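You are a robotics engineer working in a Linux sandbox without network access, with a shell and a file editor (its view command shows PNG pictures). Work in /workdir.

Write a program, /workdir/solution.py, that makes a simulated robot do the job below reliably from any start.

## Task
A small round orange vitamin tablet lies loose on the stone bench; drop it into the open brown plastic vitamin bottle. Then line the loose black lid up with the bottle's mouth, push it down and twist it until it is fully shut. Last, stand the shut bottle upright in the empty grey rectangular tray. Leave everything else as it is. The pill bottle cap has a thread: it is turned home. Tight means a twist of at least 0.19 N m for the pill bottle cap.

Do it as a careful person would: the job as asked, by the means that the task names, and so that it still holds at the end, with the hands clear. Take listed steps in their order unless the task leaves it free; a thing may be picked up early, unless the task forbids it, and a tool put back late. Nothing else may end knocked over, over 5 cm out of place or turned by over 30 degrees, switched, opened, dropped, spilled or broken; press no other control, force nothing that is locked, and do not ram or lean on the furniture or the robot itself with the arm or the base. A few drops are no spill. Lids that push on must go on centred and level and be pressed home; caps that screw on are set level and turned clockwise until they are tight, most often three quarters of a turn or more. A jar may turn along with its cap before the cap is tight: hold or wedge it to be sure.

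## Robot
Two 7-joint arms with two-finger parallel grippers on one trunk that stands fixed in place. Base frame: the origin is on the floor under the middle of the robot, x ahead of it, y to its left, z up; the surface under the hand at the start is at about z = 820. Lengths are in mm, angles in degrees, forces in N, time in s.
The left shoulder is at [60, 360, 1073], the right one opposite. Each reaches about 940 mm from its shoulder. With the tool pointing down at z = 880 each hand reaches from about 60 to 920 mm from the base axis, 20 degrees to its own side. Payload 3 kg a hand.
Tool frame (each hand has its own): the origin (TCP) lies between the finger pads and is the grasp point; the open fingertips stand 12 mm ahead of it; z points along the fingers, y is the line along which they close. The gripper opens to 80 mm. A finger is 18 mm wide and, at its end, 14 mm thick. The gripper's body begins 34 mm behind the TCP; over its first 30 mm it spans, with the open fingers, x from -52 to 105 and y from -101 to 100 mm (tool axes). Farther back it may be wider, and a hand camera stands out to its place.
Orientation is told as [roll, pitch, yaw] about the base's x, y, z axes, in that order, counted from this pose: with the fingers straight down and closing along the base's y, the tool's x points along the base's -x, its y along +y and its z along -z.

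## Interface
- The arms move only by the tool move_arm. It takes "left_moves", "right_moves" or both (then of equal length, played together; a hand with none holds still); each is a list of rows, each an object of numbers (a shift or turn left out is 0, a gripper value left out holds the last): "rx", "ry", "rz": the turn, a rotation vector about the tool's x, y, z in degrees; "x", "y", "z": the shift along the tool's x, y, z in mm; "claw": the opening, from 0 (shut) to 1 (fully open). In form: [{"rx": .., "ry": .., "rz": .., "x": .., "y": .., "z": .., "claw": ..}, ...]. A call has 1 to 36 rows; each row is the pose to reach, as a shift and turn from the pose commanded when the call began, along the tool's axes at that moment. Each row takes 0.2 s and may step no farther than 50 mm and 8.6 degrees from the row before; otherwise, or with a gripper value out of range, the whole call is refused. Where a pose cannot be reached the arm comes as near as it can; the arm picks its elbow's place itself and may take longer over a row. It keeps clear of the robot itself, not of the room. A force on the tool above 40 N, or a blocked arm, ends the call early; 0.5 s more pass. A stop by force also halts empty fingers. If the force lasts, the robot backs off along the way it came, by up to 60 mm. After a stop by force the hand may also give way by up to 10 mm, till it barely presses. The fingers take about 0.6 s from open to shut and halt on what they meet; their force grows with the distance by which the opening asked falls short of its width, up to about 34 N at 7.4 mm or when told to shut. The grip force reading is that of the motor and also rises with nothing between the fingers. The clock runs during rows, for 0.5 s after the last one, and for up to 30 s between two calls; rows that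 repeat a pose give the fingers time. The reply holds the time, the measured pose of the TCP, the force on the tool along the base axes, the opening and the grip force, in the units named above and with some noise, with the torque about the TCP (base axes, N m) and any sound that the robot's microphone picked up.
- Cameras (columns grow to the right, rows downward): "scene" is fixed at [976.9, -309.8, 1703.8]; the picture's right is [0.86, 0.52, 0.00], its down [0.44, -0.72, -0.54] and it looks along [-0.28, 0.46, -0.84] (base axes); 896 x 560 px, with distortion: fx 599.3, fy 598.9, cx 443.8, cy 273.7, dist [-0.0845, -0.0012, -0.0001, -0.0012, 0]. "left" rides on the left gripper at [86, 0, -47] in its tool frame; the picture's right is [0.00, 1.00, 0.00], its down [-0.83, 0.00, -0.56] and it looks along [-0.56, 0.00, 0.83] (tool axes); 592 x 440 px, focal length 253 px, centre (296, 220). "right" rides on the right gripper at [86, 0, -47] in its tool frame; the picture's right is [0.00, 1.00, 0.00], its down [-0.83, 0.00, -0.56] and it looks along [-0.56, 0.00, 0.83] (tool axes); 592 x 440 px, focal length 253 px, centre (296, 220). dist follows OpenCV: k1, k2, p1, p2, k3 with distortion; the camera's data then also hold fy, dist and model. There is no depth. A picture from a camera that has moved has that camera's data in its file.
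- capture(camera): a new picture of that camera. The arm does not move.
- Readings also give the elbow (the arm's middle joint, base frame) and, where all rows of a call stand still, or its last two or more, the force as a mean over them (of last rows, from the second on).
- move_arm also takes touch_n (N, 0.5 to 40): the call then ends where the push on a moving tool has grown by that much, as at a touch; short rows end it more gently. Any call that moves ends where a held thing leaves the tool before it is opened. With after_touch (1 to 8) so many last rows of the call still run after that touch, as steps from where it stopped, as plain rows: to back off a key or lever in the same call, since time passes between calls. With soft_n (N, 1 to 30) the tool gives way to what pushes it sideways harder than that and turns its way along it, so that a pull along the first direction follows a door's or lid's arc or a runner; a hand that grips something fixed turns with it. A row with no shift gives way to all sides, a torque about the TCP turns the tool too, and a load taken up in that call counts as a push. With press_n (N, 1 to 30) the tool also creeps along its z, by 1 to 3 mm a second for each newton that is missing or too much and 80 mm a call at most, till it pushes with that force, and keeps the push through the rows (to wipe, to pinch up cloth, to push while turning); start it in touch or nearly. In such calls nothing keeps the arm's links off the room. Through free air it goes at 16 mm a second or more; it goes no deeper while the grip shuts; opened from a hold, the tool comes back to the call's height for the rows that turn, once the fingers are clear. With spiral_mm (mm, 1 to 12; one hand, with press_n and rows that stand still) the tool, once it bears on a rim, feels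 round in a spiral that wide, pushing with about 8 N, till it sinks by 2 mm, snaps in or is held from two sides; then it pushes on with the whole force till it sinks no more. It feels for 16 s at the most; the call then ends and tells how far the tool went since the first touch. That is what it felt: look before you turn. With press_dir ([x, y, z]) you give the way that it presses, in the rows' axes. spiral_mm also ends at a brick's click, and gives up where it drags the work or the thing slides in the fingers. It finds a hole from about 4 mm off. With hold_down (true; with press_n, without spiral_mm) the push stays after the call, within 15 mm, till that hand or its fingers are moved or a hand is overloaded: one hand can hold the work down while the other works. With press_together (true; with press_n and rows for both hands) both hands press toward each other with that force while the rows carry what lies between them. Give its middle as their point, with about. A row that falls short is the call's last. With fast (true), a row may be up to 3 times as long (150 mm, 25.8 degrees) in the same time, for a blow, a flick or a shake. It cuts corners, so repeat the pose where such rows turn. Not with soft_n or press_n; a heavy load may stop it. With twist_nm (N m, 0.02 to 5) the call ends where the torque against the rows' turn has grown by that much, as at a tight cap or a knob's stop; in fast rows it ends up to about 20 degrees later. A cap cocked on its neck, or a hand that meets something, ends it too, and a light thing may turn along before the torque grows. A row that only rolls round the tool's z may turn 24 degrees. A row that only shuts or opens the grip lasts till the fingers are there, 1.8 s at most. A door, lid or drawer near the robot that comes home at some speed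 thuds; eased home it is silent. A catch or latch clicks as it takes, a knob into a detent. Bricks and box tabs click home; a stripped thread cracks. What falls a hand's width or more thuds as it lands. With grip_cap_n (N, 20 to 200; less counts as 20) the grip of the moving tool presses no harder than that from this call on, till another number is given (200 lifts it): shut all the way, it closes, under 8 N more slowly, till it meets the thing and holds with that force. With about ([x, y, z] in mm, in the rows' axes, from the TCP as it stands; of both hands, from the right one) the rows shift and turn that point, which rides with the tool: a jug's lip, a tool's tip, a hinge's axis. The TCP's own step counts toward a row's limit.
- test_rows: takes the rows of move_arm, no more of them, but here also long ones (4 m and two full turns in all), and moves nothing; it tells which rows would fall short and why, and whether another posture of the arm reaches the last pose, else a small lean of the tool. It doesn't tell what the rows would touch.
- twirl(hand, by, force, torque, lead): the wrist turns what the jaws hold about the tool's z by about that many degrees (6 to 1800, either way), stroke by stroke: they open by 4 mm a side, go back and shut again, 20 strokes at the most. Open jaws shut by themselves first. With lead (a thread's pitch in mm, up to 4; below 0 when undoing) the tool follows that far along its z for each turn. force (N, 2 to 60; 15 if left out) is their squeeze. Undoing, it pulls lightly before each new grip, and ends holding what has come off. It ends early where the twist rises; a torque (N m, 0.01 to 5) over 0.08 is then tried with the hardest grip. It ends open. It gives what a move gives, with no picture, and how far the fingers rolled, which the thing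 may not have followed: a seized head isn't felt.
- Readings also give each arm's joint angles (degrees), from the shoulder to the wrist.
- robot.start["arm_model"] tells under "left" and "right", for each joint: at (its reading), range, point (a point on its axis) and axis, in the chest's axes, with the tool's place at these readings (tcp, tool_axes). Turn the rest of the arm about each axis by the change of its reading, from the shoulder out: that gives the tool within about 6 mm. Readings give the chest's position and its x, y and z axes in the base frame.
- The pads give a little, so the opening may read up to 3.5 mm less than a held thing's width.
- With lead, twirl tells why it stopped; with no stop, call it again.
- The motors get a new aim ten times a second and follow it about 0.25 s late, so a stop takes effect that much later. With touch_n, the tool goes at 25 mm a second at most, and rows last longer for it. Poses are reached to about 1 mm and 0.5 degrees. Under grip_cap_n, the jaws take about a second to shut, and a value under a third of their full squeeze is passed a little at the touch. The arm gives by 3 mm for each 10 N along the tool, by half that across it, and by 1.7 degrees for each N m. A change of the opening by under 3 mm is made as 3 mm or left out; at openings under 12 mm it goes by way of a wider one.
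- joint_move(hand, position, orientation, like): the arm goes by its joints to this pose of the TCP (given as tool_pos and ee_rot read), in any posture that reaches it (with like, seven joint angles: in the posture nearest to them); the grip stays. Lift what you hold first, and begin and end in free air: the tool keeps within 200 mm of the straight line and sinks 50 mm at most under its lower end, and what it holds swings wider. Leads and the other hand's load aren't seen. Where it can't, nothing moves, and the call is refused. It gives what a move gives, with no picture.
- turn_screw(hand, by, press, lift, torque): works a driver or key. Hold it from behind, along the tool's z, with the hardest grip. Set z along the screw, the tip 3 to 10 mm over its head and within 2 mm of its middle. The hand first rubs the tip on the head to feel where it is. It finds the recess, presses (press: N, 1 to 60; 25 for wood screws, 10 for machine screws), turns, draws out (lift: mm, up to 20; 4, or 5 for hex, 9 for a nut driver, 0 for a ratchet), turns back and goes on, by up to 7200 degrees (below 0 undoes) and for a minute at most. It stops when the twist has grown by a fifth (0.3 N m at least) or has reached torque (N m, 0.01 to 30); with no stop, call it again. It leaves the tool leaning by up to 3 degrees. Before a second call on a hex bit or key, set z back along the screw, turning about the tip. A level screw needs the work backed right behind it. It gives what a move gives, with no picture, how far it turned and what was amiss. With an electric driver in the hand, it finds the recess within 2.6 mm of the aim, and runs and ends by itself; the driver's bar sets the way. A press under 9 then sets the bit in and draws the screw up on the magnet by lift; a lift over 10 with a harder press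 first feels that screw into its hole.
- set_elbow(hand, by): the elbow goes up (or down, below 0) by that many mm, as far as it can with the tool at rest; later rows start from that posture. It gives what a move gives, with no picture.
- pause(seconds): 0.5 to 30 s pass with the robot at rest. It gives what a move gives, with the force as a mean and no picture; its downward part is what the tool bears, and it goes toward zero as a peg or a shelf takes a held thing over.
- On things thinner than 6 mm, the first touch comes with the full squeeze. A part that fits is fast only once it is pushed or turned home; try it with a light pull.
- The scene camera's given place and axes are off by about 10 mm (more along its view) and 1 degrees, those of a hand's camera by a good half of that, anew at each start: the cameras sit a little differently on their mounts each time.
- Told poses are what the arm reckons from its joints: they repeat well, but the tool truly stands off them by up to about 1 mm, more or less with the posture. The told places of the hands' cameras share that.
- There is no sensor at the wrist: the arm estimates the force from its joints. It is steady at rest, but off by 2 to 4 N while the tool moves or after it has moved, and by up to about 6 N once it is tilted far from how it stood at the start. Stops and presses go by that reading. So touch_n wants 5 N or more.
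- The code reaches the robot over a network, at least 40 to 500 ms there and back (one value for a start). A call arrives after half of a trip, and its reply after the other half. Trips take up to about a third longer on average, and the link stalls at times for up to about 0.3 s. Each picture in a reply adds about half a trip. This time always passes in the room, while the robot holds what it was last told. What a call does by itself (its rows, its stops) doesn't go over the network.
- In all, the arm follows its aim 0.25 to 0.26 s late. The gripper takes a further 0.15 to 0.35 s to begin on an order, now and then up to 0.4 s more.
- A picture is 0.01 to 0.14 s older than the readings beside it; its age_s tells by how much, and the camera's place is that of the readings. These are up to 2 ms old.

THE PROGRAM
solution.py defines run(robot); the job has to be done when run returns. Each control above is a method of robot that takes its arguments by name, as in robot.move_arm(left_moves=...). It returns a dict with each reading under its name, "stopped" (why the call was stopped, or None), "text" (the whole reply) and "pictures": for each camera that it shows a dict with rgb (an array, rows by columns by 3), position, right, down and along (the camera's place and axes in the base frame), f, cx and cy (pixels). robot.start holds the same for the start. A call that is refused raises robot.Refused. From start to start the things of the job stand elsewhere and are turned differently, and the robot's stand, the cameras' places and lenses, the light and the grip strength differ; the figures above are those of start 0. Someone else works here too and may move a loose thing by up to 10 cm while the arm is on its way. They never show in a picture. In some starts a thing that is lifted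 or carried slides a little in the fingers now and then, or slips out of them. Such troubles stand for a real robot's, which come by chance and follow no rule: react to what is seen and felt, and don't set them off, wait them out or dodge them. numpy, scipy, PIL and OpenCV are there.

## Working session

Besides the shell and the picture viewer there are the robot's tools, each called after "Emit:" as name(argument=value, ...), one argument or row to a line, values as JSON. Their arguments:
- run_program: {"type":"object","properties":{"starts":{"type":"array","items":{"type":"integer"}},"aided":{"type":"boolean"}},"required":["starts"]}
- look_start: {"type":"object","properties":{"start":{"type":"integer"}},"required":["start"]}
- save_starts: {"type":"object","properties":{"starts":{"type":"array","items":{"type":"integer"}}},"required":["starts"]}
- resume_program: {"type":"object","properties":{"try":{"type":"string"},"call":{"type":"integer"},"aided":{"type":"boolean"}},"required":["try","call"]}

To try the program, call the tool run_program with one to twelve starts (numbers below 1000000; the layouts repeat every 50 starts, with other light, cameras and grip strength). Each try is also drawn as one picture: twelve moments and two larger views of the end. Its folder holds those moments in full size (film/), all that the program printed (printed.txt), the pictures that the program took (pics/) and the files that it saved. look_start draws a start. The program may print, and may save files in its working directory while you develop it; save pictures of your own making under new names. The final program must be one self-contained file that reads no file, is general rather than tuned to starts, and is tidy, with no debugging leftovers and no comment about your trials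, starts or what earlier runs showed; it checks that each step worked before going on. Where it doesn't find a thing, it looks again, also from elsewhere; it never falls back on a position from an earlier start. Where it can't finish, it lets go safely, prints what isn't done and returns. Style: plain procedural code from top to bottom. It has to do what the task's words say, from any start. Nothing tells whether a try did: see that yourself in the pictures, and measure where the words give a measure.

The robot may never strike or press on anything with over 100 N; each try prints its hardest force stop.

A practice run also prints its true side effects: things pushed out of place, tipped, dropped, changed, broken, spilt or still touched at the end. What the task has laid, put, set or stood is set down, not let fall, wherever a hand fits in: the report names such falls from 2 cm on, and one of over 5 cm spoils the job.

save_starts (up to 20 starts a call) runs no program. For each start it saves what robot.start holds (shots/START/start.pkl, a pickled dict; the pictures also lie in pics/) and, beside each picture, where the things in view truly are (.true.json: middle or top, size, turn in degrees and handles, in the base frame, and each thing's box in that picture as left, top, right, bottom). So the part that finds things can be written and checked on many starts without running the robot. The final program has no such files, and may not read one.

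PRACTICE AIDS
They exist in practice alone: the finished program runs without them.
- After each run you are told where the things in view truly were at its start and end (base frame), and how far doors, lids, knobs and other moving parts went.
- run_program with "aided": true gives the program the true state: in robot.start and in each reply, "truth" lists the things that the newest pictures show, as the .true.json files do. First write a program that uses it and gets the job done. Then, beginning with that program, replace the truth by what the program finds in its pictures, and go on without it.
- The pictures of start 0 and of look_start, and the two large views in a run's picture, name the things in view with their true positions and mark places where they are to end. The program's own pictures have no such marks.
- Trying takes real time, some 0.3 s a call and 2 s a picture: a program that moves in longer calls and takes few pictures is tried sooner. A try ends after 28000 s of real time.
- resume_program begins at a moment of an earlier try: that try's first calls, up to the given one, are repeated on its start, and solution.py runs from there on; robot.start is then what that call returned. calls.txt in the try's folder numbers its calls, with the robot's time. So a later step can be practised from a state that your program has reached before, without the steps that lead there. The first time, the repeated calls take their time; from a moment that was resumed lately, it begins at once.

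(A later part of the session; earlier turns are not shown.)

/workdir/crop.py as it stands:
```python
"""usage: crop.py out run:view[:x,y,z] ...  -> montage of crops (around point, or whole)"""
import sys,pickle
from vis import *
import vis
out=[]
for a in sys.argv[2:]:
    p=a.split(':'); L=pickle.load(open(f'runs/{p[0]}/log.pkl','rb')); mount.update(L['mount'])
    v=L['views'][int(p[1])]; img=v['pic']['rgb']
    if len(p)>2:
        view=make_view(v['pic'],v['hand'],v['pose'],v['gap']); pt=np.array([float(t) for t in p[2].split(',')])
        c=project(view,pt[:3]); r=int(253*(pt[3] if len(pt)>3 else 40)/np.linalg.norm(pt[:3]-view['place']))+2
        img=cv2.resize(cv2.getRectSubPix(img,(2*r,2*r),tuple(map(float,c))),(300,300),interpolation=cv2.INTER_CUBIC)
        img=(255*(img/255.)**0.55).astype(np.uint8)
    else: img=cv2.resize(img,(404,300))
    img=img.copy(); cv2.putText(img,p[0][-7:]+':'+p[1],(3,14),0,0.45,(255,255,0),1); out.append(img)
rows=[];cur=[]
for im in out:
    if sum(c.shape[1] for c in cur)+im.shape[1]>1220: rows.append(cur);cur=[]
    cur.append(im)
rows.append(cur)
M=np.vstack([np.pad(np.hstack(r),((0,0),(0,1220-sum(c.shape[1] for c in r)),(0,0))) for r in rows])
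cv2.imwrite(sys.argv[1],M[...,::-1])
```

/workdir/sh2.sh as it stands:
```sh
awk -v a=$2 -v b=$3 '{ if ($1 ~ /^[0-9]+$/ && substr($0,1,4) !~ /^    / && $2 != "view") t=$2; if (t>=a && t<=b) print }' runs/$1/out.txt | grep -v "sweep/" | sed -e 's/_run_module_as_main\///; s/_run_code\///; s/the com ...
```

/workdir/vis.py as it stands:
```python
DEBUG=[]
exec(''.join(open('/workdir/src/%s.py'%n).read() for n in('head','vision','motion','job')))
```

Emit:
run_program(
  starts=[61,65,100,101,102,103,104,105,106,107],
)

```text
start 61: the program ran to its end; ended at 537 s after 337 calls; force stops 0; side effects: none; picture: runs/025_start61/film.png
truly, at the start (base frame, mm): chewable tablet middle [729.0, -232.0, 823.0], turned 97.0 degrees; pill bottle middle [790.0, 182.0, 860.0], turned 24.0 degrees; unit2 drawer3 in tray top [696.0, 410.0, 824.0], turned 94.0 degrees; drawer tray middle [696.0, 410.0, 837.0], turned 94.0 degrees; pill bottle cap middle [680.0, 130.0, 828.0], turned 90.0 degrees
truly, at the end (base frame, mm): pill bottle middle [696.0, 410.0, 864.0], turned 175.0 degrees; pill bottle cap middle [696.0, 410.0, 899.0], turned 81.0 degrees; drawer tray middle [696.0, 410.0, 837.0], turned 94.0 degrees
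truly, parts that move: cosmetics fridge door turns from 0 (shut) to 110 (open) degrees: 0 at the start, 0 to 0 on the way, 0 at the end; face care drawer slides from 0 (shut) to 390 (open) mm: 0 at the start, 0 to 0 on the way, 0 at the end; ultrasonic start button slides from 0 (shut) to 3 (open) mm: -0 at the start, -0 to -0 on the way, -0 at the end; hand care drawer slides from 0 (shut) to 390 (open) mm: 0 at the start, 0 to 0 on the way, 0 at the end; wax heat dial turns from 0 (shut) to 160 (open) degrees: 0 at the start, 0 to 0 on the way, 0 at the end; wax warmer lid turns from 0 (shut) to 105 (open) degrees: -0 at the start, -0 to -0 on the way, -0 at the end; steamer switch turns from -10 (shut) to 10 (open) degrees: -10 at the start, -10 to -10 on the way, -10 at the end
62 Setback: the bottle slipped out of the fingers
125 Setback: the bottle slipped out of the fingers
456 ['stopped in row 5 (left hand): the held thing left the tool; the commanded pose is now the measured one']
456 Setback: the bottle slipped out of the fingers
537 The shut bottle stands in the tray with the tablet in it.

start 65: the program ran to its end; ended at 520 s after 285 calls; force stops 0; side effects: none; picture: runs/025_start65/film.png
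truly, at the start (base frame, mm): chewable tablet middle [648.0, -25.0, 823.0], turned 171.0 degrees; pill bottle middle [791.0, -32.0, 860.0], turned -52.0 degrees; unit2 drawer3 in tray top [763.0, 275.0, 824.0], turned -99.0 degrees; drawer tray middle [763.0, 275.0, 837.0], turned -99.0 degrees; pill bottle cap middle [730.0, 80.0, 828.0], turned 90.0 degrees
truly, at the end (base frame, mm): pill bottle middle [782.0, 272.0, 864.0], turned -63.0 degrees; unit2 drawer3 in tray top [763.0, 275.0, 824.0], turned -99.0 degrees; pill bottle cap middle [782.0, 272.0, 899.0], turned -81.0 degrees; drawer tray middle [763.0, 275.0, 837.0], turned -99.0 degrees
truly, parts that move: face care drawer slides from 0 (shut) to 390 (open) mm: 0 at the start, 0 to 0 on the way, 0 at the end; cosmetics fridge door turns from 0 (shut) to 110 (open) degrees: 0 at the start, 0 to 0 on the way, 0 at the end; lipstick drawer slides from 0 (shut) to 390 (open) mm: 0 at the start, 0 to 0 on the way, 0 at the end; hand care drawer slides from 0 (shut) to 390 (open) mm: 0 at the start, 0 to 0 on the way, 0 at the end; wax heat dial turns from 0 (shut) to 160 (open) degrees: 0 at the start, 0 to 0 on the way, 0 at the end; steamer switch turns from -10 (shut) to 10 (open) degrees: -10 at the start, -10 to -10 on the way, -10 at the end; wax warmer lid turns from 0 (shut) to 105 (open) degrees: -0 at the start, -0 to -0 on the way, -0 at the end; foot care drawer slides from 0 (shut) to 390 (open) mm: 0 at the start, 0 to 0 on the way, 0 at the end
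263 Setback: the tray is not where it was
342 Setback: the tray is not where it was
422 Setback: the tray is not where it was
520 The shut bottle stands in the tray with the tablet in it.

start 100: the program ran to its end; ended at 340 s after 216 calls; force stops 0; side effects: none; picture: runs/025_start100/film.png
truly, at the start (base frame, mm): chewable tablet middle [752.0, -198.0, 823.0], turned 65.0 degrees; pill bottle middle [842.0, 38.0, 860.0], turned 172.0 degrees; unit2 drawer3 in tray top [769.0, 433.0, 824.0], turned 35.0 degrees; pill bottle cap middle [730.0, 80.0, 828.0], turned 90.0 degrees; serum bottle dropper middle [960.0, -360.0, 893.0], turned -100.0 degrees; drawer tray middle [769.0, 433.0, 837.0], turned 35.0 degrees
truly, at the end (base frame, mm): chewable tablet middle [752.0, -198.0, 823.0], turned 65.0 degrees; pill bottle middle [883.0, -13.0, 860.0], turned 177.0 degrees; unit2 drawer3 in tray top [769.0, 433.0, 824.0], turned 35.0 degrees; drawer tray middle [769.0, 433.0, 837.0], turned 35.0 degrees
truly, parts that move: face care drawer slides from 0 (shut) to 390 (open) mm: 0 at the start, 0 to 0 on the way, 0 at the end; cosmetics fridge door turns from 0 (shut) to 110 (open) degrees: 0 at the start, 0 to 0 on the way, 0 at the end; lipstick drawer slides from 0 (shut) to 390 (open) mm: 0 at the start, 0 to 0 on the way, 0 at the end; hand care drawer slides from 0 (shut) to 390 (open) mm: 0 at the start, 0 to 0 on the way, 0 at the end; wax heat dial turns from 0 (shut) to 160 (open) degrees: 0 at the start, 0 to 0 on the way, 0 at the end; wax warmer lid turns from 0 (shut) to 105 (open) degrees: -0 at the start, -0 to -0 on the way, -0 at the end; steamer switch turns from -10 (shut) to 10 (open) degrees: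 -10 at the start, -10 to -10 on the way, -10 at the end; steamer lid turns from 0 (shut) to 105 (open) degrees: -0 at the start, -0 to -0 on the way, -0 at the end
43 Setback: the bottle is not where it was
91 Setback: the bottle is not where it was
139 Setback: the bottle is not where it was
188 Setback: the bottle is not where it was
236 Setback: the bottle is not where it was
284 Setback: the bottle is not where it was
332 Setback: the bottle is not where it was
340 Not done: tablet in, cap on, cap tight, in tray

start 101: the program ran to its end; ended at 216 s after 134 calls; force stops 0; side effects: none; picture: runs/025_start101/film.png
truly, at the start (base frame, mm): chewable tablet middle [578.0, -367.0, 823.0], turned 59.0 degrees; pill bottle middle [618.0, -62.0, 860.0], turned 104.0 degrees; unit2 drawer3 in tray top [745.0, 449.0, 824.0], turned -3.0 degrees; pill bottle cap middle [680.0, 80.0, 828.0], turned 90.0 degrees
truly, at the end (base frame, mm): pill bottle middle [745.0, 450.0, 864.0], turned 73.0 degrees; unit2 drawer3 in tray top [745.0, 449.0, 824.0], turned -3.0 degrees; pill bottle cap middle [745.0, 450.0, 899.0], turned -120.0 degrees; drawer tray middle [745.0, 449.0, 837.0], turned -3.0 degrees
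truly, parts that move: cosmetics fridge door turns from 0 (shut) to 110 (open) degrees: 0 at the start, 0 to 0 on the way, 0 at the end; face care drawer slides from 0 (shut) to 390 (open) mm: 0 at the start, 0 to 0 on the way, 0 at the end; steamer switch turns from -10 (shut) to 10 (open) degrees: -10 at the start, -10 to -10 on the way, -10 at the end; ultrasonic start button slides from 0 (shut) to 3 (open) mm: -0 at the start, -0 to -0 on the way, -0 at the end; lipstick drawer slides from 0 (shut) to 390 (open) mm: 0 at the start, 0 to 0 on the way, 0 at the end; hand care drawer slides from 0 (shut) to 390 (open) mm: 0 at the start, 0 to 0 on the way, 0 at the end; wax heat dial turns from 0 (shut) to 160 (open) degrees: 0 at the start, 0 to 0 on the way, 0 at the end; mask drawer slides from 0 (shut) to 390 (open) mm: 0 at the start, 0 to 0 on the way, 0 at the end
216 The shut bottle stands in the tray with the tablet in it.

start 102: the program ran to its end; ended at 291 s after 136 calls; force stops 0; side effects: none; picture: runs/025_start102/film.png
truly, at the start (base frame, mm): chewable tablet middle [837.0, -372.0, 823.0], turned -121.0 degrees; pill bottle middle [639.0, -111.0, 860.0], turned 70.0 degrees; unit2 drawer3 in tray top [708.0, 462.0, 824.0], turned -73.0 degrees; serum bottle dropper middle [910.0, -360.0, 893.0], turned -100.0 degrees; pill bottle cap middle [680.0, 80.0, 828.0], turned 90.0 degrees; serum bottle middle [910.0, -360.0, 852.0], turned -100.0 degrees
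truly, at the end (base frame, mm): pill bottle middle [709.0, 463.0, 864.0], turned 39.0 degrees; pill bottle cap middle [709.0, 463.0, 899.0], turned -125.0 degrees; drawer tray middle [708.0, 462.0, 837.0], turned -73.0 degrees
truly, parts that move: cosmetics fridge door turns from 0 (shut) to 110 (open) degrees: 0 at the start, 0 to 0 on the way, 0 at the end; face care drawer slides from 0 (shut) to 390 (open) mm: 0 at the start, 0 to 0 on the way, 0 at the end; steamer switch turns from -10 (shut) to 10 (open) degrees: -10 at the start, -10 to -10 on the way, -10 at the end; ultrasonic start button slides from 0 (shut) to 3 (open) mm: -0 at the start, -0 to -0 on the way, -0 at the end; lipstick drawer slides from 0 (shut) to 390 (open) mm: 0 at the start, 0 to 0 on the way, 0 at the end; hand care drawer slides from 0 (shut) to 390 (open) mm: 0 at the start, 0 to 0 on the way, 0 at the end; wax heat dial turns from 0 (shut) to 160 (open) degrees: 0 at the start, 0 to 0 on the way, 0 at the end; steamer lid turns from 0 (shut) to 105 (open) degrees: -0 at the start, -0 to -0 on the way, -0 at the end
290 The shut bottle stands in the tray with the tablet in it.

start 103: the program ran to its end; ended at 236 s after 153 calls; force stops 0; side effects: none; picture: runs/025_start103/film.png
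truly, at the start (base frame, mm): chewable tablet middle [831.0, -488.0, 823.0], turned -148.0 degrees; pill bottle middle [830.0, -154.0, 860.0], turned -17.0 degrees; unit2 drawer3 in tray top [701.0, 186.0, 824.0], turned -169.0 degrees; drawer tray middle [701.0, 186.0, 837.0], turned -169.0 degrees; pill bottle cap middle [730.0, 30.0, 828.0], turned 90.0 degrees; ring middle [938.0, 309.0, 828.0], turned 90.0 degrees; bangle middle [962.0, 252.0, 831.0], turned 90.0 degrees; trinket dish middle [960.0, 280.0, 829.0], turned 94.0 degrees; wax spatula middle [960.0, 140.0, 821.0], turned 93.0 degrees; wax pot middle [960.0, 50.0, 856.0], turned -90.0 degrees; ring middle [973.0, 319.0, 828.0], turned 90.0 degrees
truly, at the end (base frame, mm): pill bottle middle [700.0, 185.0, 864.0], turned -53.0 degrees; pill bottle cap middle [700.0, 185.0, 899.0], turned -93.0 degrees; drawer tray middle [701.0, 186.0, 837.0], turned -169.0 degrees
truly, parts that move: face care drawer slides from 0 (shut) to 390 (open) mm: 0 at the start, 0 to 0 on the way, 0 at the end; hand care drawer slides from 0 (shut) to 390 (open) mm: 0 at the start, 0 to 0 on the way, 0 at the end; lipstick drawer slides from 0 (shut) to 390 (open) mm: 0 at the start, 0 to 0 on the way, 0 at the end; steamer switch turns from -10 (shut) to 10 (open) degrees: -10 at the start, -10 to -10 on the way, -10 at the end; wax heat dial turns from 0 (shut) to 160 (open) degrees: 0 at the start, 0 to 0 on the way, 0 at the end; steamer lid turns from 0 (shut) to 105 (open) degrees: -0 at the start, -0 to -0 on the way, -0 at the end; wax warmer lid turns from 0 (shut) to 105 (open) degrees: -0 at the start, -0 to -0 on the way, -0 at the end; foot care drawer slides from 0 (shut) to 390 (open) mm: 0 at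 the start, 0 to 0 on the way, 0 at the end
236 The shut bottle stands in the tray with the tablet in it.

start 104: the program ran to its end; ended at 594 s after 361 calls; force stops 0; side effects: none; picture: runs/025_start104/film.png
truly, at the start (base frame, mm): chewable tablet middle [767.0, -217.0, 823.0], turned -91.0 degrees; pill bottle middle [585.0, -114.0, 860.0], turned -100.0 degrees; unit2 drawer3 in tray top [694.0, 490.0, 824.0], turned -93.0 degrees; pill bottle cap middle [680.0, 130.0, 828.0], turned 90.0 degrees
truly, at the end (base frame, mm): pill bottle middle [680.0, -109.0, 860.0], turned -94.0 degrees; unit2 drawer3 in tray top [694.0, 490.0, 824.0], turned -93.0 degrees; drawer tray middle [694.0, 490.0, 837.0], turned -93.0 degrees
truly, parts that move: cosmetics fridge door turns from 0 (shut) to 110 (open) degrees: 0 at the start, 0 to 0 on the way, 0 at the end; face care drawer slides from 0 (shut) to 390 (open) mm: 0 at the start, 0 to 0 on the way, 0 at the end; ultrasonic start button slides from 0 (shut) to 3 (open) mm: -0 at the start, -0 to -0 on the way, -0 at the end; hand care drawer slides from 0 (shut) to 390 (open) mm: 0 at the start, 0 to 0 on the way, 0 at the end; wax heat dial turns from 0 (shut) to 160 (open) degrees: 0 at the start, 0 to 0 on the way, 0 at the end; steamer switch turns from -10 (shut) to 10 (open) degrees: -10 at the start, -10 to -10 on the way, -10 at the end; mask drawer slides from 0 (shut) to 390 (open) mm: 0 at the start, 0 to 0 on the way, 0 at the end; foot care drawer slides from 0 (shut) to 390 (open) mm: 0 at the start, 0 to 0 on the way, 0 at the end
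46 Setback: the bottle is not where it was
129 ['heard: thud']
149 ['stopped in row 6 (left hand): the held thing left the tool; the commanded pose is now the measured one']
149 Setback: the cap slipped out of the fingers
202 ['heard: thud', 'stopped in row 3 (left hand): the held thing left the tool; the commanded pose is now the measured one']
202 Setback: the cap slipped out of the fingers
301 Setback: there is no room to turn the cap over
367 Setback: there is no room to turn the cap over
375 While putting it back: the cap did not come to rest at the height of the bench
436 Setback: there is no room to turn the cap over
586 ['stopped in row 3 (right hand): the held thing left the tool; the commanded pose is now the measured one']
586 Setback: the cap slipped out of the fingers
594 Not done: cap on, cap tight, in tray

start 105: the program ran to its end; ended at 455 s after 249 calls; force stops 0; side effects: none; picture: runs/025_start105/film.png
truly, at the start (base frame, mm): chewable tablet middle [573.0, -390.0, 823.0], turned 158.0 degrees; pill bottle middle [632.0, -110.0, 860.0], turned -63.0 degrees; unit2 drawer3 in tray top [669.0, 255.0, 824.0], turned 51.0 degrees; pill bottle cap middle [680.0, 80.0, 828.0], turned 90.0 degrees; drawer tray middle [669.0, 255.0, 837.0], turned 51.0 degrees
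truly, at the end (base frame, mm): pill bottle middle [679.0, 249.0, 864.0], turned 78.0 degrees; unit2 drawer3 in tray top [669.0, 255.0, 824.0], turned 51.0 degrees; pill bottle cap middle [679.0, 249.0, 899.0], turned 39.0 degrees; drawer tray middle [669.0, 255.0, 837.0], turned 51.0 degrees
truly, parts that move: cosmetics fridge door turns from 0 (shut) to 110 (open) degrees: 0 at the start, 0 to 0 on the way, 0 at the end; face care drawer slides from 0 (shut) to 390 (open) mm: 0 at the start, 0 to 0 on the way, 0 at the end; steamer switch turns from -10 (shut) to 10 (open) degrees: -10 at the start, -10 to -10 on the way, -10 at the end; lipstick drawer slides from 0 (shut) to 390 (open) mm: 0 at the start, 0 to 0 on the way, 0 at the end; hand care drawer slides from 0 (shut) to 390 (open) mm: 0 at the start, 0 to 0 on the way, 0 at the end; ultrasonic start button slides from 0 (shut) to 3 (open) mm: -0 at the start, -0 to -0 on the way, -0 at the end; wax heat dial turns from 0 (shut) to 160 (open) degrees: 0 at the start, 0 to 0 on the way, 0 at the end; mask drawer slides from 0 (shut) to 390 (open) mm: 0 at the start, 0 to 0 on the way, 0 at the end
206 ['stopped in row 4 (left hand): the held thing left the tool; the commanded pose is now the measured one']
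206 Setback: the bottle slipped out of the fingers
262 ['stopped in row 5 (left hand): the held thing left the tool; the commanded pose is now the measured one']
262 Setback: the bottle slipped out of the fingers
328 ['stopped in row 4 (right hand): the held thing left the tool; the commanded pose is now the measured one']
328 Setback: the bottle slipped out of the fingers
455 The shut bottle stands in the tray with the tablet in it.

start 106: the program ran to its end; ended at 243 s after 141 calls; force stops 0; side effects: none; picture: runs/025_start106/film.png
truly, at the start (base frame, mm): chewable tablet middle [777.0, -377.0, 823.0], turned -85.0 degrees; pill bottle middle [598.0, -196.0, 860.0], turned -89.0 degrees; unit2 drawer3 in tray top [696.0, 217.0, 824.0], turned -69.0 degrees; pill bottle cap middle [680.0, 80.0, 828.0], turned 90.0 degrees; drawer tray middle [696.0, 217.0, 837.0], turned -69.0 degrees; serum bottle dropper middle [910.0, -360.0, 893.0], turned -100.0 degrees; serum bottle middle [910.0, -360.0, 852.0], turned -100.0 degrees
truly, at the end (base frame, mm): pill bottle middle [694.0, 216.0, 864.0], turned -105.0 degrees; unit2 drawer3 in tray top [696.0, 217.0, 824.0], turned -69.0 degrees; pill bottle cap middle [694.0, 216.0, 899.0], turned -102.0 degrees; drawer tray middle [696.0, 217.0, 837.0], turned -69.0 degrees
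truly, parts that move: cosmetics fridge door turns from 0 (shut) to 110 (open) degrees: 0 at the start, 0 to 0 on the way, 0 at the end; face care drawer slides from 0 (shut) to 390 (open) mm: 0 at the start, 0 to 0 on the way, 0 at the end; steamer switch turns from -10 (shut) to 10 (open) degrees: -10 at the start, -10 to -10 on the way, -10 at the end; ultrasonic start button slides from 0 (shut) to 3 (open) mm: -0 at the start, -0 to -0 on the way, -0 at the end; lipstick drawer slides from 0 (shut) to 390 (open) mm: 0 at the start, 0 to 0 on the way, 0 at the end; hand care drawer slides from 0 (shut) to 390 (open) mm: 0 at the start, 0 to 0 on the way, 0 at the end; wax heat dial turns from 0 (shut) to 160 (open) degrees: 0 at the start, 0 to 0 on the way, 0 at the end; steamer lid turns from 0 (shut) to 105 (open) degrees: -0 at the start, -0 to -0 on the way, -0 at the end
243 The shut bottle stands in the tray with the tablet in it.

start 107: the program ran to its end; ended at 215 s after 126 calls; force stops 0; side effects: none; picture: runs/025_start107/film.png
truly, at the start (base frame, mm): chewable tablet middle [719.0, -228.0, 823.0], turned 42.0 degrees; pill bottle middle [642.0, -51.0, 860.0], turned -37.0 degrees; unit2 drawer3 in tray top [666.0, 334.0, 824.0], turned 36.0 degrees; drawer tray middle [666.0, 334.0, 837.0], turned 36.0 degrees; pill bottle cap middle [680.0, 80.0, 828.0], turned 90.0 degrees; serum bottle dropper middle [910.0, -360.0, 893.0], turned -100.0 degrees; serum bottle middle [910.0, -360.0, 852.0], turned -100.0 degrees
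truly, at the end (base frame, mm): pill bottle middle [665.0, 333.0, 864.0], turned -55.0 degrees; pill bottle cap middle [665.0, 333.0, 899.0], turned -86.0 degrees; drawer tray middle [666.0, 334.0, 837.0], turned 36.0 degrees
truly, parts that move: cosmetics fridge door turns from 0 (shut) to 110 (open) degrees: 0 at the start, 0 to 0 on the way, 0 at the end; face care drawer slides from 0 (shut) to 390 (open) mm: 0 at the start, 0 to 0 on the way, 0 at the end; steamer switch turns from -10 (shut) to 10 (open) degrees: -10 at the start, -10 to -10 on the way, -10 at the end; ultrasonic start button slides from 0 (shut) to 3 (open) mm: -0 at the start, -0 to -0 on the way, -0 at the end; lipstick drawer slides from 0 (shut) to 390 (open) mm: 0 at the start, 0 to 0 on the way, 0 at the end; hand care drawer slides from 0 (shut) to 390 (open) mm: 0 at the start, 0 to 0 on the way, 0 at the end; wax heat dial turns from 0 (shut) to 160 (open) degrees: 0 at the start, 0 to 0 on the way, 0 at the end
215 The shut bottle stands in the tray with the tablet in it.
```

```bash
cd /workdir && sh sh2.sh 025_start100 0 92 170 | grep -v " view [0-9]* \(left\|right\)$" | head -50; python3 crop.py v/a.png 025_start100:9 025_start100:10 025_start100:21
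```

```text
        find tray in 10 -> [768.  434.  124.5]
            bottle [841.9  39. ] 0.86 0.57 6
            bottle [841.9  39. ] 0.86 0.57 6
        find bottle in 10 -> [841.9  39. ]
            cap [729.8  80.9] 1.0 0.88 7
            cap [ 579.  -628.4] 0.38 0.6 1
        find cap in 10 -> [729.8  80.9]
            tablet [ 751.9 -197.1] 0.97 0.59 6
        find tablet in 10 -> [ 751.9 -197.1]
 23   40.3 pick/home_in/travel l [807.1, 56.4, 1000.3] [-25.  20.] w64.0 g0.0 q[16 42  8 74 -6 44 -1] 
 24   41.3 pick/home_in/travel l [807.9, 55.8, 983.4] [-26.  20.] w64.0 g0.2 q[16 43  8 74 -5 43 -2] 
            bottle [841.3  39.7] 0.79 0.6 1
            bottle [841.3  39.7] 0.79 0.6 1
            bottle [841.3  39.7] 0.79 0.6 1
        find bottle in 1 -> [841.3  39.7]
 26   43.0 pick/home_in/travel l [823.0, 47.6, 932.4] [-26.  20.] w64.0 g0.1 q[17 50  7 69 -6 41 -1] 
            bottle [891.3 -20.2 137.6] 0.39 0.47 1
            bottle [893.8 -22.6 317.1] 0.37 0.44 1
            bottle [891.3 -20.1 137.6] 0.39 0.47 1
            bottle [894.  -22.8 317.2] 0.38 0.44 1
            bottle [891.3 -20.1 138.5] 0.4 0.48 1
        find bottle in 1 -> None
>>> Setback: the bottle is not where it was
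 28   46.8 free_hands/withdraw/back_off l [809.0, 55.0, 974.6] [-26.  20.] w64.0 g0.1 q[16 44  8 75 -6 42 -1] 
 29   48.1 free_hands/withdraw l [809.3, 54.5, 1035.4] [-26.  20.] w64.0 g0.0 q[16 40  8 71 -5 49 -2] 
 30   51.4 free_hands/park/travel l [479.7, 379.9, 1119.1] [ 0. -0.] w80.1 g0.0 q[  0 -24  -3 136  -1  68  -2] 
        find tray in 10 -> [768.  434.  124.5]
            bottle [883.2 -12.9] 0.79 0.6 4
            bottle [883.2 -12.9] 0.79 0.6 4
        find bottle in 10 -> [883.2 -12.9]
            cap [729.8  80.9] 1.0 0.88 7
            cap [ 966.7 -361.4] 0.39 0.44 4
        find cap in 10 -> [729.8  80.9]
            tablet [ 752. -197.] 0.96 0.57 5
        find tablet in 10 -> [ 752. -197.]
 52   86.9 pick/home_in/travel r [818.4, -43.6, 999.6] [25. 40.] w64.0 g0.1 q[16 40  8 87 -9 13  3] 
 53   87.9 pick/home_in/travel r [817.9, -42.2, 964.8] [25. 40.] w64.0 g0.2 q[16 43  7 88 -9 10  4] 
            bottle [883.3 -11.9] 0.67 0.77 1
        find bottle in 1 -> [883.3 -11.9]
 55   89.2 pick/home_in/travel r [818.2, -42.6, 1000.1] [25. 40.] w64.0 g0.1 q[16 40  8 87 -9 14  3] 
 56   90.2 pick/home_in/travel r [848.7, -26.8, 999.5] [25. 40.] w64.0 g0.0 q[17 47  8 75 -9 19  2] 
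 57   91.4 pick/home_in/travel r [850.1, -27.5, 922.6] [25. 40.] w64.0 g0.2 q[17 54  7 74 -9 12  3] 
            bottle [897.8  -1.   38.4] 0.38 0.76 1
            bottle [894.4  -7.7 203.6] 0.38 0.8 1
            bottle [893.4  -4.8 216.4] 0.38 0.81 1
            bottle [893.5  -5.  216. ] 0.36 0.81 1
        find bottle in 1 -> None
>>> Setback: the bottle is not where it was
```

View /workdir/v/a.png

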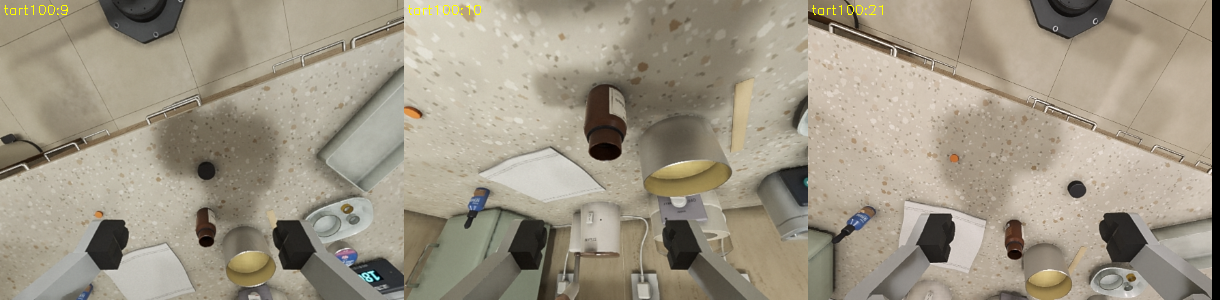

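```bash
cd /workdir && sh sh2.sh 025_start104 120 310 190 | grep -v " view [0-9]* \(left\|right\)$" | grep -v "^            " | grep -v "park/\|withdraw" | head -90
```

```text
 78  121.1 close_on/grasp/set_jaws r [766.9, -216.2, 833.1] [11. -0.] w18.0 g18.0 q[ 9 47  3 83 -3 49  2] 
 79  122.9 drop_tablet/carry r [767.0, -216.2, 927.6] [11. -0.] w18.0 g17.3 q[ 9 39  4 83 -3 58  2] 
 80  124.9 drop_tablet/over_mouth r [680.7, -110.3, 945.1] [22.  0.] w18.0 g17.7 q[15 28  8 98 -5 54  3] 
        hold [ 0.  -0.  13.1  0. ] [-0.9  0.8] 0.61 [-3.2  0.8 14.8  0.9] 1.0
        find bottle in 1 -> [ 679.8 -108.9]
 83  127.3 drop_tablet/carry r [677.4, -110.5, 919.1] [22.  0.] w18.0 g18.1 q[ 15  30   8 100  -5  50   3] 
        find bottle in 1 -> [ 679.7 -108.5]
 85  129.0 drop_tablet/set_jaws r [677.4, -110.6, 919.3] [22.  0.] w30.0 g0.1 q[ 15  30   8 100  -5  50   3] ['heard: thud']
 86  130.2 drop_tablet/back_off r [677.2, -110.5, 949.7] [22.  0.] w30.0 g0.0 q[15 28  8 99 -4 54  3] 
 87  131.3 drop_tablet/travel r [677.3, -110.4, 999.9] [22.  0.] w30.0 g0.1 q[15 24  8 96 -4 60  2] 
 88  133.0 drop_tablet/travel r [735.7, -86.3, 999.4] [22.  0.] w79.8 g0.1 q[16 37  8 76 -5 68  3] 
        find tablet in 1 -> None
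 91  139.7 put_cap_on/home_in/travel l [680.3, 131.3, 999.9] [-20.   0.] w54.0 g0.1 q[14 23  7 98 -3 59  2] 
 92  141.6 put_cap_on/home_in/travel l [679.8, 129.0, 927.7] [-20.  -0.] w54.0 g0.1 q[ 15  29   6 100  -4  51   2] 
        find cap in 1 -> [680.4 130.3]
 94  143.0 put_cap_on/home_in/travel l [680.3, 130.4, 874.4] [-20.  -0.] w54.0 g0.0 q[ 15  33   6 101  -5  46   3] 
        find cap in 1 -> [680.6 130. ]
 97  145.6 put_cap_on/close_on l [680.4, 130.3, 837.9] [-20.  -0.] w54.0 g0.0 q[ 15  37   6 101  -5  42   3] 
 98  147.6 close_on/grasp/set_jaws l [680.5, 130.2, 838.0] [-20.   0.] w36.5 g18.0 q[ 15  37   6 101  -5  42   3] 
 99  149.2 put_cap_on/carry l [680.7, 130.8, 933.1] [-20.   0.] w32.0 g0.0 q[ 14  28   6 100  -4  52   2] ['stopped in row 6 (left hand): the held thing left the tool; 
>>> Setback: the cap slipped out of the fingers
        find tray in 10 -> [692.  490.  175.5]
        find bottle in 10 -> [ 679.8 -109.7]
        find cap in 10 -> [686.1 143.9]
        find tablet in 10 -> None
125  192.1 put_cap_on/home_in/travel l [687.3, 143.7, 999.6] [-19.  -0.] w53.8 g0.1 q[13 24  7 97 -3 60  2] 
126  193.3 put_cap_on/home_in/travel l [685.4, 144.7, 928.7] [-19.   0.] w53.8 g0.0 q[ 13  28   7 100  -4  51   3] 
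        find cap in 1 -> [686.6 144.1]
128  194.7 put_cap_on/home_in/travel l [687.5, 144.0, 874.0] [-19.   0.] w53.8 g0.0 q[ 14  34   6 101  -5  45   3] 
        find cap in 1 -> [686.8 144. ]
131  197.3 put_cap_on/close_on l [686.5, 143.9, 837.4] [-19.  -0.] w53.8 g0.0 q[ 14  37   6 101  -5  42   3] 
132  199.5 close_on/grasp/set_jaws l [686.5, 144.0, 837.4] [-19.  -0.] w36.5 g17.5 q[ 14  37   6 101  -5  42   3] 
133  201.3 put_cap_on/carry l [686.8, 143.9, 933.0] [-19.  -0.] w36.5 g17.3 q[ 13  28   7 100  -4  52   2] 
134  202.5 put_cap_on/seat_cap/over_mouth l [684.5, 78.8, 941.3] [ 3. -0.] w21.8 g0.1 q[21 32  4 93 -3 56 29] ['heard: thud', 'stopped in row 3 (left hand): the held thing left the tool; 
>>> Setback: the cap slipped out of the fingers
        find tray in 10 -> [692.  490.  175.5]
        find bottle in 10 -> [ 679.8 -109.6]
        find cap in 10 -> [748.7  82. ]
        find tablet in 10 -> None
160  245.8 put_cap_on/home_in/travel l [749.4, 81.9, 999.6] [-22.   0.] w53.8 g0.0 q[20 40  3 70 -2 70  1] 
161  247.0 put_cap_on/home_in/travel l [748.3, 82.7, 928.1] [-22.  -0.] w53.8 g0.0 q[20 44  3 75 -2 62  1] 
        find cap in 1 -> [749.4  81.9]
163  248.4 put_cap_on/home_in/travel l [749.5, 82.2, 874.3] [-22.  -0.] w53.8 g0.0 q[20 48  3 76 -3 57  1] 
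        find cap in 1 -> [749.6  82.2]
168  257.1 pick/home_in/travel r [732.6, 70.6, 1000.3] [30. 12.] w53.8 g0.0 q[ 25  45  12  65 -11  59   8] 
169  258.3 pick/home_in/travel r [731.4, 71.2, 927.4] [30. 12.] w53.8 g0.1 q[ 25  49  11  70 -12  50   8] 
        find cap in 1 -> [748.8  83. ]
171  259.9 pick/home_in/travel r [741.1, 78.5, 875.8] [30. 12.] w53.8 g0.0 q[ 26  56  11  64 -12  48   9] 
        find cap in 1 -> [748.8  82.8]
173  261.5 tip_up/pick/close_on r [725.1, 68.8, 871.0] [30. 34.] w53.8 g0.0 q[ 28  47   4  91 -18   8  18] 
174  263.7 tip_up/pick/close_on r [743.0, 79.7, 840.9] [30. 34.] w53.8 g0.0 q[ 29  54   4  83 -18   9  17] 
175  265.7 close_on/grasp/set_jaws r [743.0, 79.8, 840.7] [30. 34.] w36.0 g18.0 q[ 29  54   4  83 -18   9  17] 
176  267.4 put_cap_on/tip_up r [743.0, 79.3, 863.9] [30. 34.] w36.0 g18.1 q[ 28  52   4  84 -18  11  16] 
177  271.4 put_cap_on/tip_up r [699.4, 94.3, 864.2] [-64.   0.] w36.0 g18.0 q[ 41  60 -10  55  10  66  95] 
178  273.6 put_cap_on/tip_up r [699.1, 94.6, 864.0] [-64. -51.] w36.0 g18.5 q[17 64 15 58 41 68 69] 
179  274.8 tip_up/set_down/carry r [699.3, 94.2, 854.3] [-64. -51.] w36.0 g18.0 q[17 65 15 56 41 68 69] 
180  276.9 tip_up/set_down/carry r [699.3, 93.7, 845.8] [-64. -51.] w36.0 g18.3 q[17 66 15 56 41 68 68] ["stopped in row 8 (right hand): the force on the tool changed by as much as was asked
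181  278.3 set_down/let_go/set_jaws r [699.2, 93.7, 845.9] [-64. -51.] w54.0 g0.0 q[17 66 15 56 41 67 69] 
186  290.1 pick/home_in/travel l [692.0, 107.3, 999.4] [-64.   0.] w53.8 g0.1 q[ 18  27   4  92  -2  61 -41] 
187  291.3 pick/home_in/travel l [693.3, 107.6, 941.8] [-64.   0.] w53.8 g0.1 q[ 18  31   4  95  -2  55 -40] 
        find cap in 1 -> [693.3 102.4 116.9]
189  293.5 pick/home_in/travel l [691.7, 105.5, 886.3] [-64.  -0.] w53.8 g0.1 q[ 18  35   4  96  -4  49 -40] 
        find cap in 1 -> [694.1 101.7 294.7]
191  296.3 tip_up/pick/close_on l [681.3, 128.9, 878.3] [-64.  34.] w53.8 g0.0 q[-14  34  35 117  30  14 -80] 
192  298.5 tip_up/pick/close_on l [689.0, 110.4, 848.1] [-63.  34.] w53.8 g0.0 q[-10  39  33 113  29  11 -78] 
193  300.6 close_on/grasp/set_jaws l [689.9, 110.3, 848.3] [-63.  34.] w36.5 g17.9 q[-11  40  34 113  29  11 -79] 
>>> Setback: there is no room to turn the cap over
194  301.9 free_hands/carry l [689.8, 110.4, 874.0] [-64.  34.] w36.5 g17.7 q[ -9  36  32 114  31  14 -78] 
195  302.9 free_hands/carry l [689.7, 110.5, 872.9] [-64.  34.] w36.5 g17.5 q[ -9  36  32 114  31  14 -78] 
196  304.4 free_hands/set_down/carry l [689.5, 110.1, 856.4] [-64.  34.] w36.5 g18.2 q[ -9  38  32 113  31  12 -80] 
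197  306.6 free_hands/set_down/carry l [689.5, 110.2, 847.8] [-64.  34.] w36.5 g17.6 q[ -9  39  32 113  31  12 -80] ["stopped in row 8 (left hand): the force on the tool changed by as much a
198  307.9 set_down/let_go/set_jaws l [689.5, 110.2, 847.8] [-64.  34.] w54.5 g0.0 q[-10  39  32 113  31  12 -80] 
```

View /workdir/runs/025_start104/film.png

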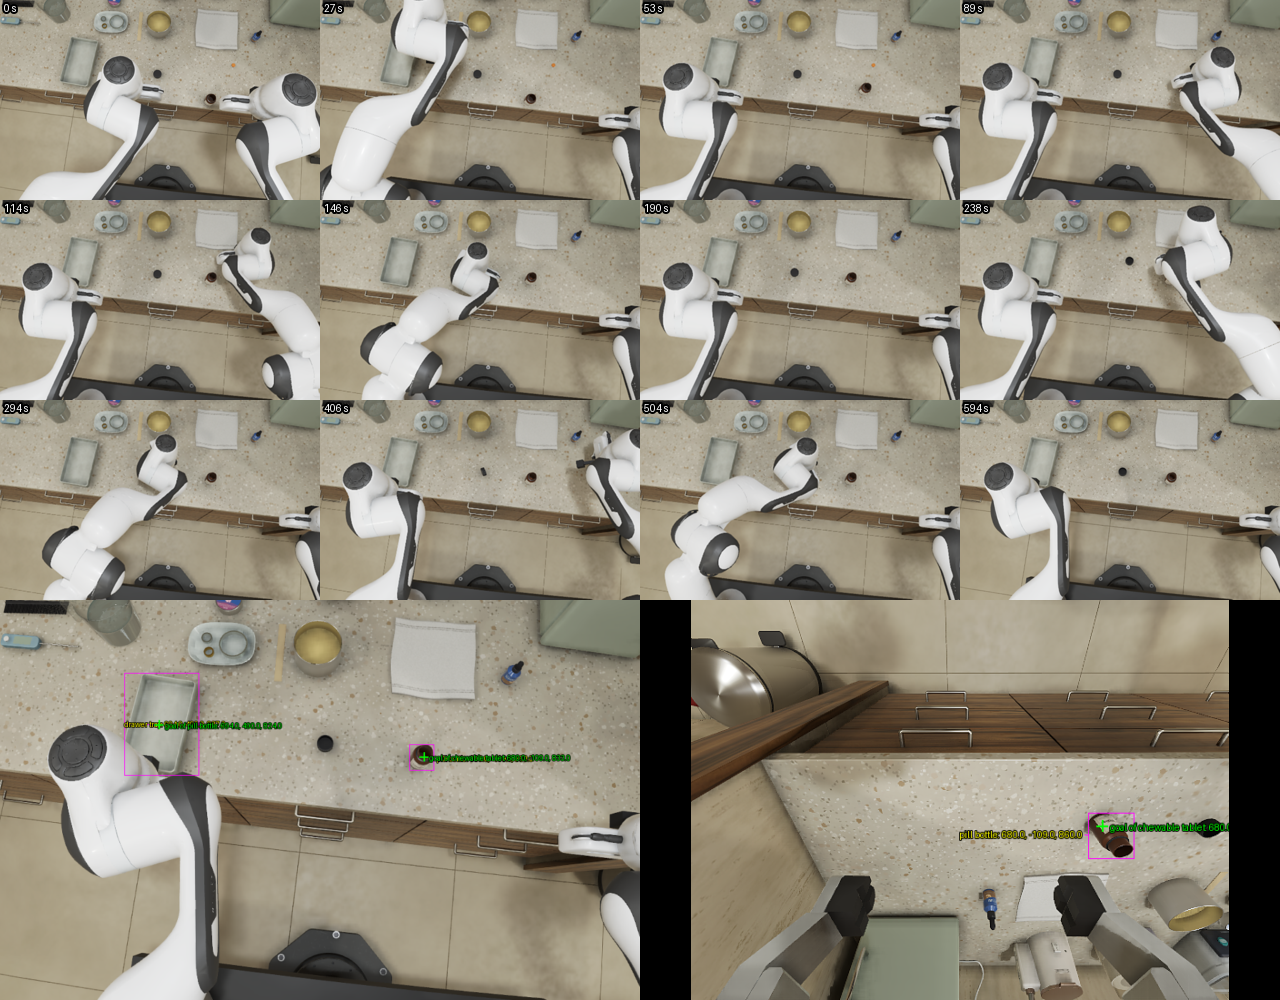

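```bash
cd /workdir && sh sh2.sh 025_start104 36 47 170 | grep -v " view [0-9]* \(left\|right\)$" | tail -14; echo ...; sh sh2.sh 025_start104 362 590 150 | grep -v " view [0-9]* \(left\|right\)$" | grep -v "^            " | grep -v "park/\|withdraw\|find tray\|find tablet\|find bottle\|home_in/travel" | sed 's/ q\[.*\] / /' | head -70
```

```text
 23   41.5 home_in/park/travel l [479.8, 379.9, 1119.5] [-0.  0.] w80.0 g0.0 q[  3 -24  -5 136  -2  68  -1] 
 24   44.0 pick/home_in/travel r [585.3, -114.3, 1000.3] [23. -0.] w64.0 g0.1 q[ 15  10  11 117  -2  54   3] 
 25   45.0 pick/home_in/travel r [584.6, -114.1, 989.9] [24. -0.] w64.0 g0.0 q[ 15  11  11 118  -2  52   3] 
            bottle [ 584.2 -113.5] 0.58 0.56 1
            bottle [ 584.2 -113.5] 0.58 0.56 1
            bottle [ 584.2 -113.5] 0.58 0.56 1
        find bottle in 1 -> [ 584.2 -113.5]
 27   46.5 pick/home_in/travel r [584.7, -113.7, 936.7] [23.  0.] w64.0 g0.0 q[ 15  15  10 120  -4  45   5] 
            bottle [ 641.4 -173.7] 0.37 0.44 1
        find bottle in 1 -> None
>>> Setback: the bottle is not where it was
...
230  363.1 tip_up/pick/close_on r [707.1, 75.1, 879.1] [119.  34.] w54.0 g0.0 
231  365.4 tip_up/pick/close_on r [697.6, 93.9, 847.8] [119.  34.] w54.0 g0.0 
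232  367.4 close_on/grasp/set_jaws r [696.7, 93.8, 848.2] [119.  34.] w36.2 g17.1 
>>> Setback: there is no room to turn the cap over
233  368.7 free_hands/carry r [697.2, 94.0, 873.0] [119.  34.] w36.2 g17.4 
234  369.7 free_hands/carry r [697.1, 94.0, 873.3] [119.  34.] w36.2 g17.4 
235  371.1 free_hands/set_down/carry r [697.8, 94.2, 856.1] [119.  34.] w36.2 g17.1 
236  374.0 free_hands/set_down/carry r [697.0, 93.4, 840.8] [119.  34.] w36.0 g18.7 
237  375.0 free_hands/set_down/carry r [696.8, 92.3, 849.8] [119.  34.] w36.0 g18.0 
>>> While putting it back: the cap did not come to rest at the height of the bench
        find cap in 10 -> [691.2 103.6 -59.3]
        find cap in 1 -> [690.5 103.8 -61.9]
        find cap in 1 -> [690.5 103.1 -62.3]
269  431.4 tip_up/pick/close_on r [706.1, 76.6, 879.1] [121.  34.] w54.0 g0.1 
270  433.7 tip_up/pick/close_on r [694.9, 95.4, 847.9] [121.  34.] w54.0 g0.0 
271  435.7 close_on/grasp/set_jaws r [694.9, 95.4, 847.9] [121.  34.] w36.0 g18.2 
>>> Setback: there is no room to turn the cap over
272  437.0 free_hands/carry r [694.8, 95.6, 873.1] [121.  34.] w36.0 g17.2 
273  438.0 free_hands/carry r [694.9, 95.4, 873.0] [121.  34.] w36.0 g17.8 
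274  439.4 free_hands/set_down/carry r [695.7, 94.6, 855.8] [121.  34.] w36.0 g17.9 
275  441.5 free_hands/set_down/carry r [696.2, 94.7, 848.0] [121.  34.] w36.0 g18.6 ["stopped in row 8 (right hand): th
276  442.9 set_down/let_go/set_jaws r [696.2, 94.7, 848.0] [121.  34.] w54.0 g0.0 
        find cap in 10 -> [693.9 102.8 303.6]
        find cap in 1 -> [694.5 102.8 302.2]
        find cap in 1 -> [694.8 102.8 301.1]
309  504.4 tip_up/pick/close_on l [696.0, 99.3, 851.2] [-56.   0.] w54.0 g0.1 
310  506.4 close_on/grasp/set_jaws l [695.9, 99.3, 851.1] [-56.   0.] w36.0 g17.9 
311  508.5 put_cap_on/tip_up l [696.4, 99.7, 865.1] [-56.   0.] w36.0 g17.6 
312  511.1 put_cap_on/tip_up l [691.5, 101.9, 864.9] [-122.   -0.] w36.0 g18.1 
313  512.1 put_cap_on/tip_up l [692.1, 102.1, 865.7] [-122.    0.] w36.0 g17.7 
314  513.3 tip_up/set_down/carry l [692.1, 101.3, 858.5] [-122.    0.] w36.0 g17.7 
315  515.3 tip_up/set_down/carry l [691.9, 101.2, 851.0] [-122.    0.] w36.0 g17.9 ["stopped in row 7 (left hand): the 
316  516.5 set_down/let_go/set_jaws l [691.9, 101.0, 851.1] [-122.    0.] w54.0 g0.0 
        find cap in 1 -> [ 693.1  104.9 -123.4]
        find cap in 1 -> [ 692.8  104.7 -124.6]
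326  533.8 tip_up/pick/close_on r [677.2, 79.1, 878.7] [58. 34.] w54.0 g0.1 
327  536.0 tip_up/pick/close_on r [687.7, 96.0, 848.4] [58. 34.] w54.0 g0.0 
328  538.0 close_on/grasp/set_jaws r [687.8, 96.0, 848.6] [58. 34.] w36.2 g17.7 
329  539.3 put_cap_on/tip_up r [687.6, 96.2, 865.6] [58. 34.] w36.2 g18.1 
330  544.1 put_cap_on/tip_up r [698.0, 96.9, 865.6] [-63.   0.] w36.2 g17.7 
331  546.3 put_cap_on/tip_up r [697.5, 97.2, 866.4] [-64. -51.] w35.5 g18.5 
332  547.9 tip_up/set_down/carry r [698.2, 96.9, 847.3] [-64. -51.] w35.5 g18.8 
333  550.1 tip_up/set_down/carry r [699.0, 96.4, 839.6] [-64. -51.] w35.5 g18.4 ["stopped in row 8 (right hand): the force on 
334  551.5 set_down/let_go/set_jaws r [698.3, 96.2, 839.8] [-64. -51.] w53.5 g0.0 
        find cap in 1 -> [693.8 107.3]
        find cap in 1 -> [693.7 107.3]
        find cap in 1 -> [692.8 108. ]
        find cap in 1 -> [693.1 108.2]
352  579.4 tip_up/pick/close_on r [670.1, 94.6, 870.8] [30. 34.] w53.5 g0.1 
353  581.6 tip_up/pick/close_on r [687.1, 104.4, 841.2] [30. 34.] w53.5 g0.1 
354  583.6 close_on/grasp/set_jaws r [687.0, 104.5, 841.3] [30. 34.] w36.2 g17.5 
355  585.5 put_cap_on/tip_up r [687.7, 104.3, 864.2] [30. 34.] w26.5 g0.1 ['stopped in row 3 (right hand): the held thi
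>>> Setback: the cap slipped out of the fingers
```

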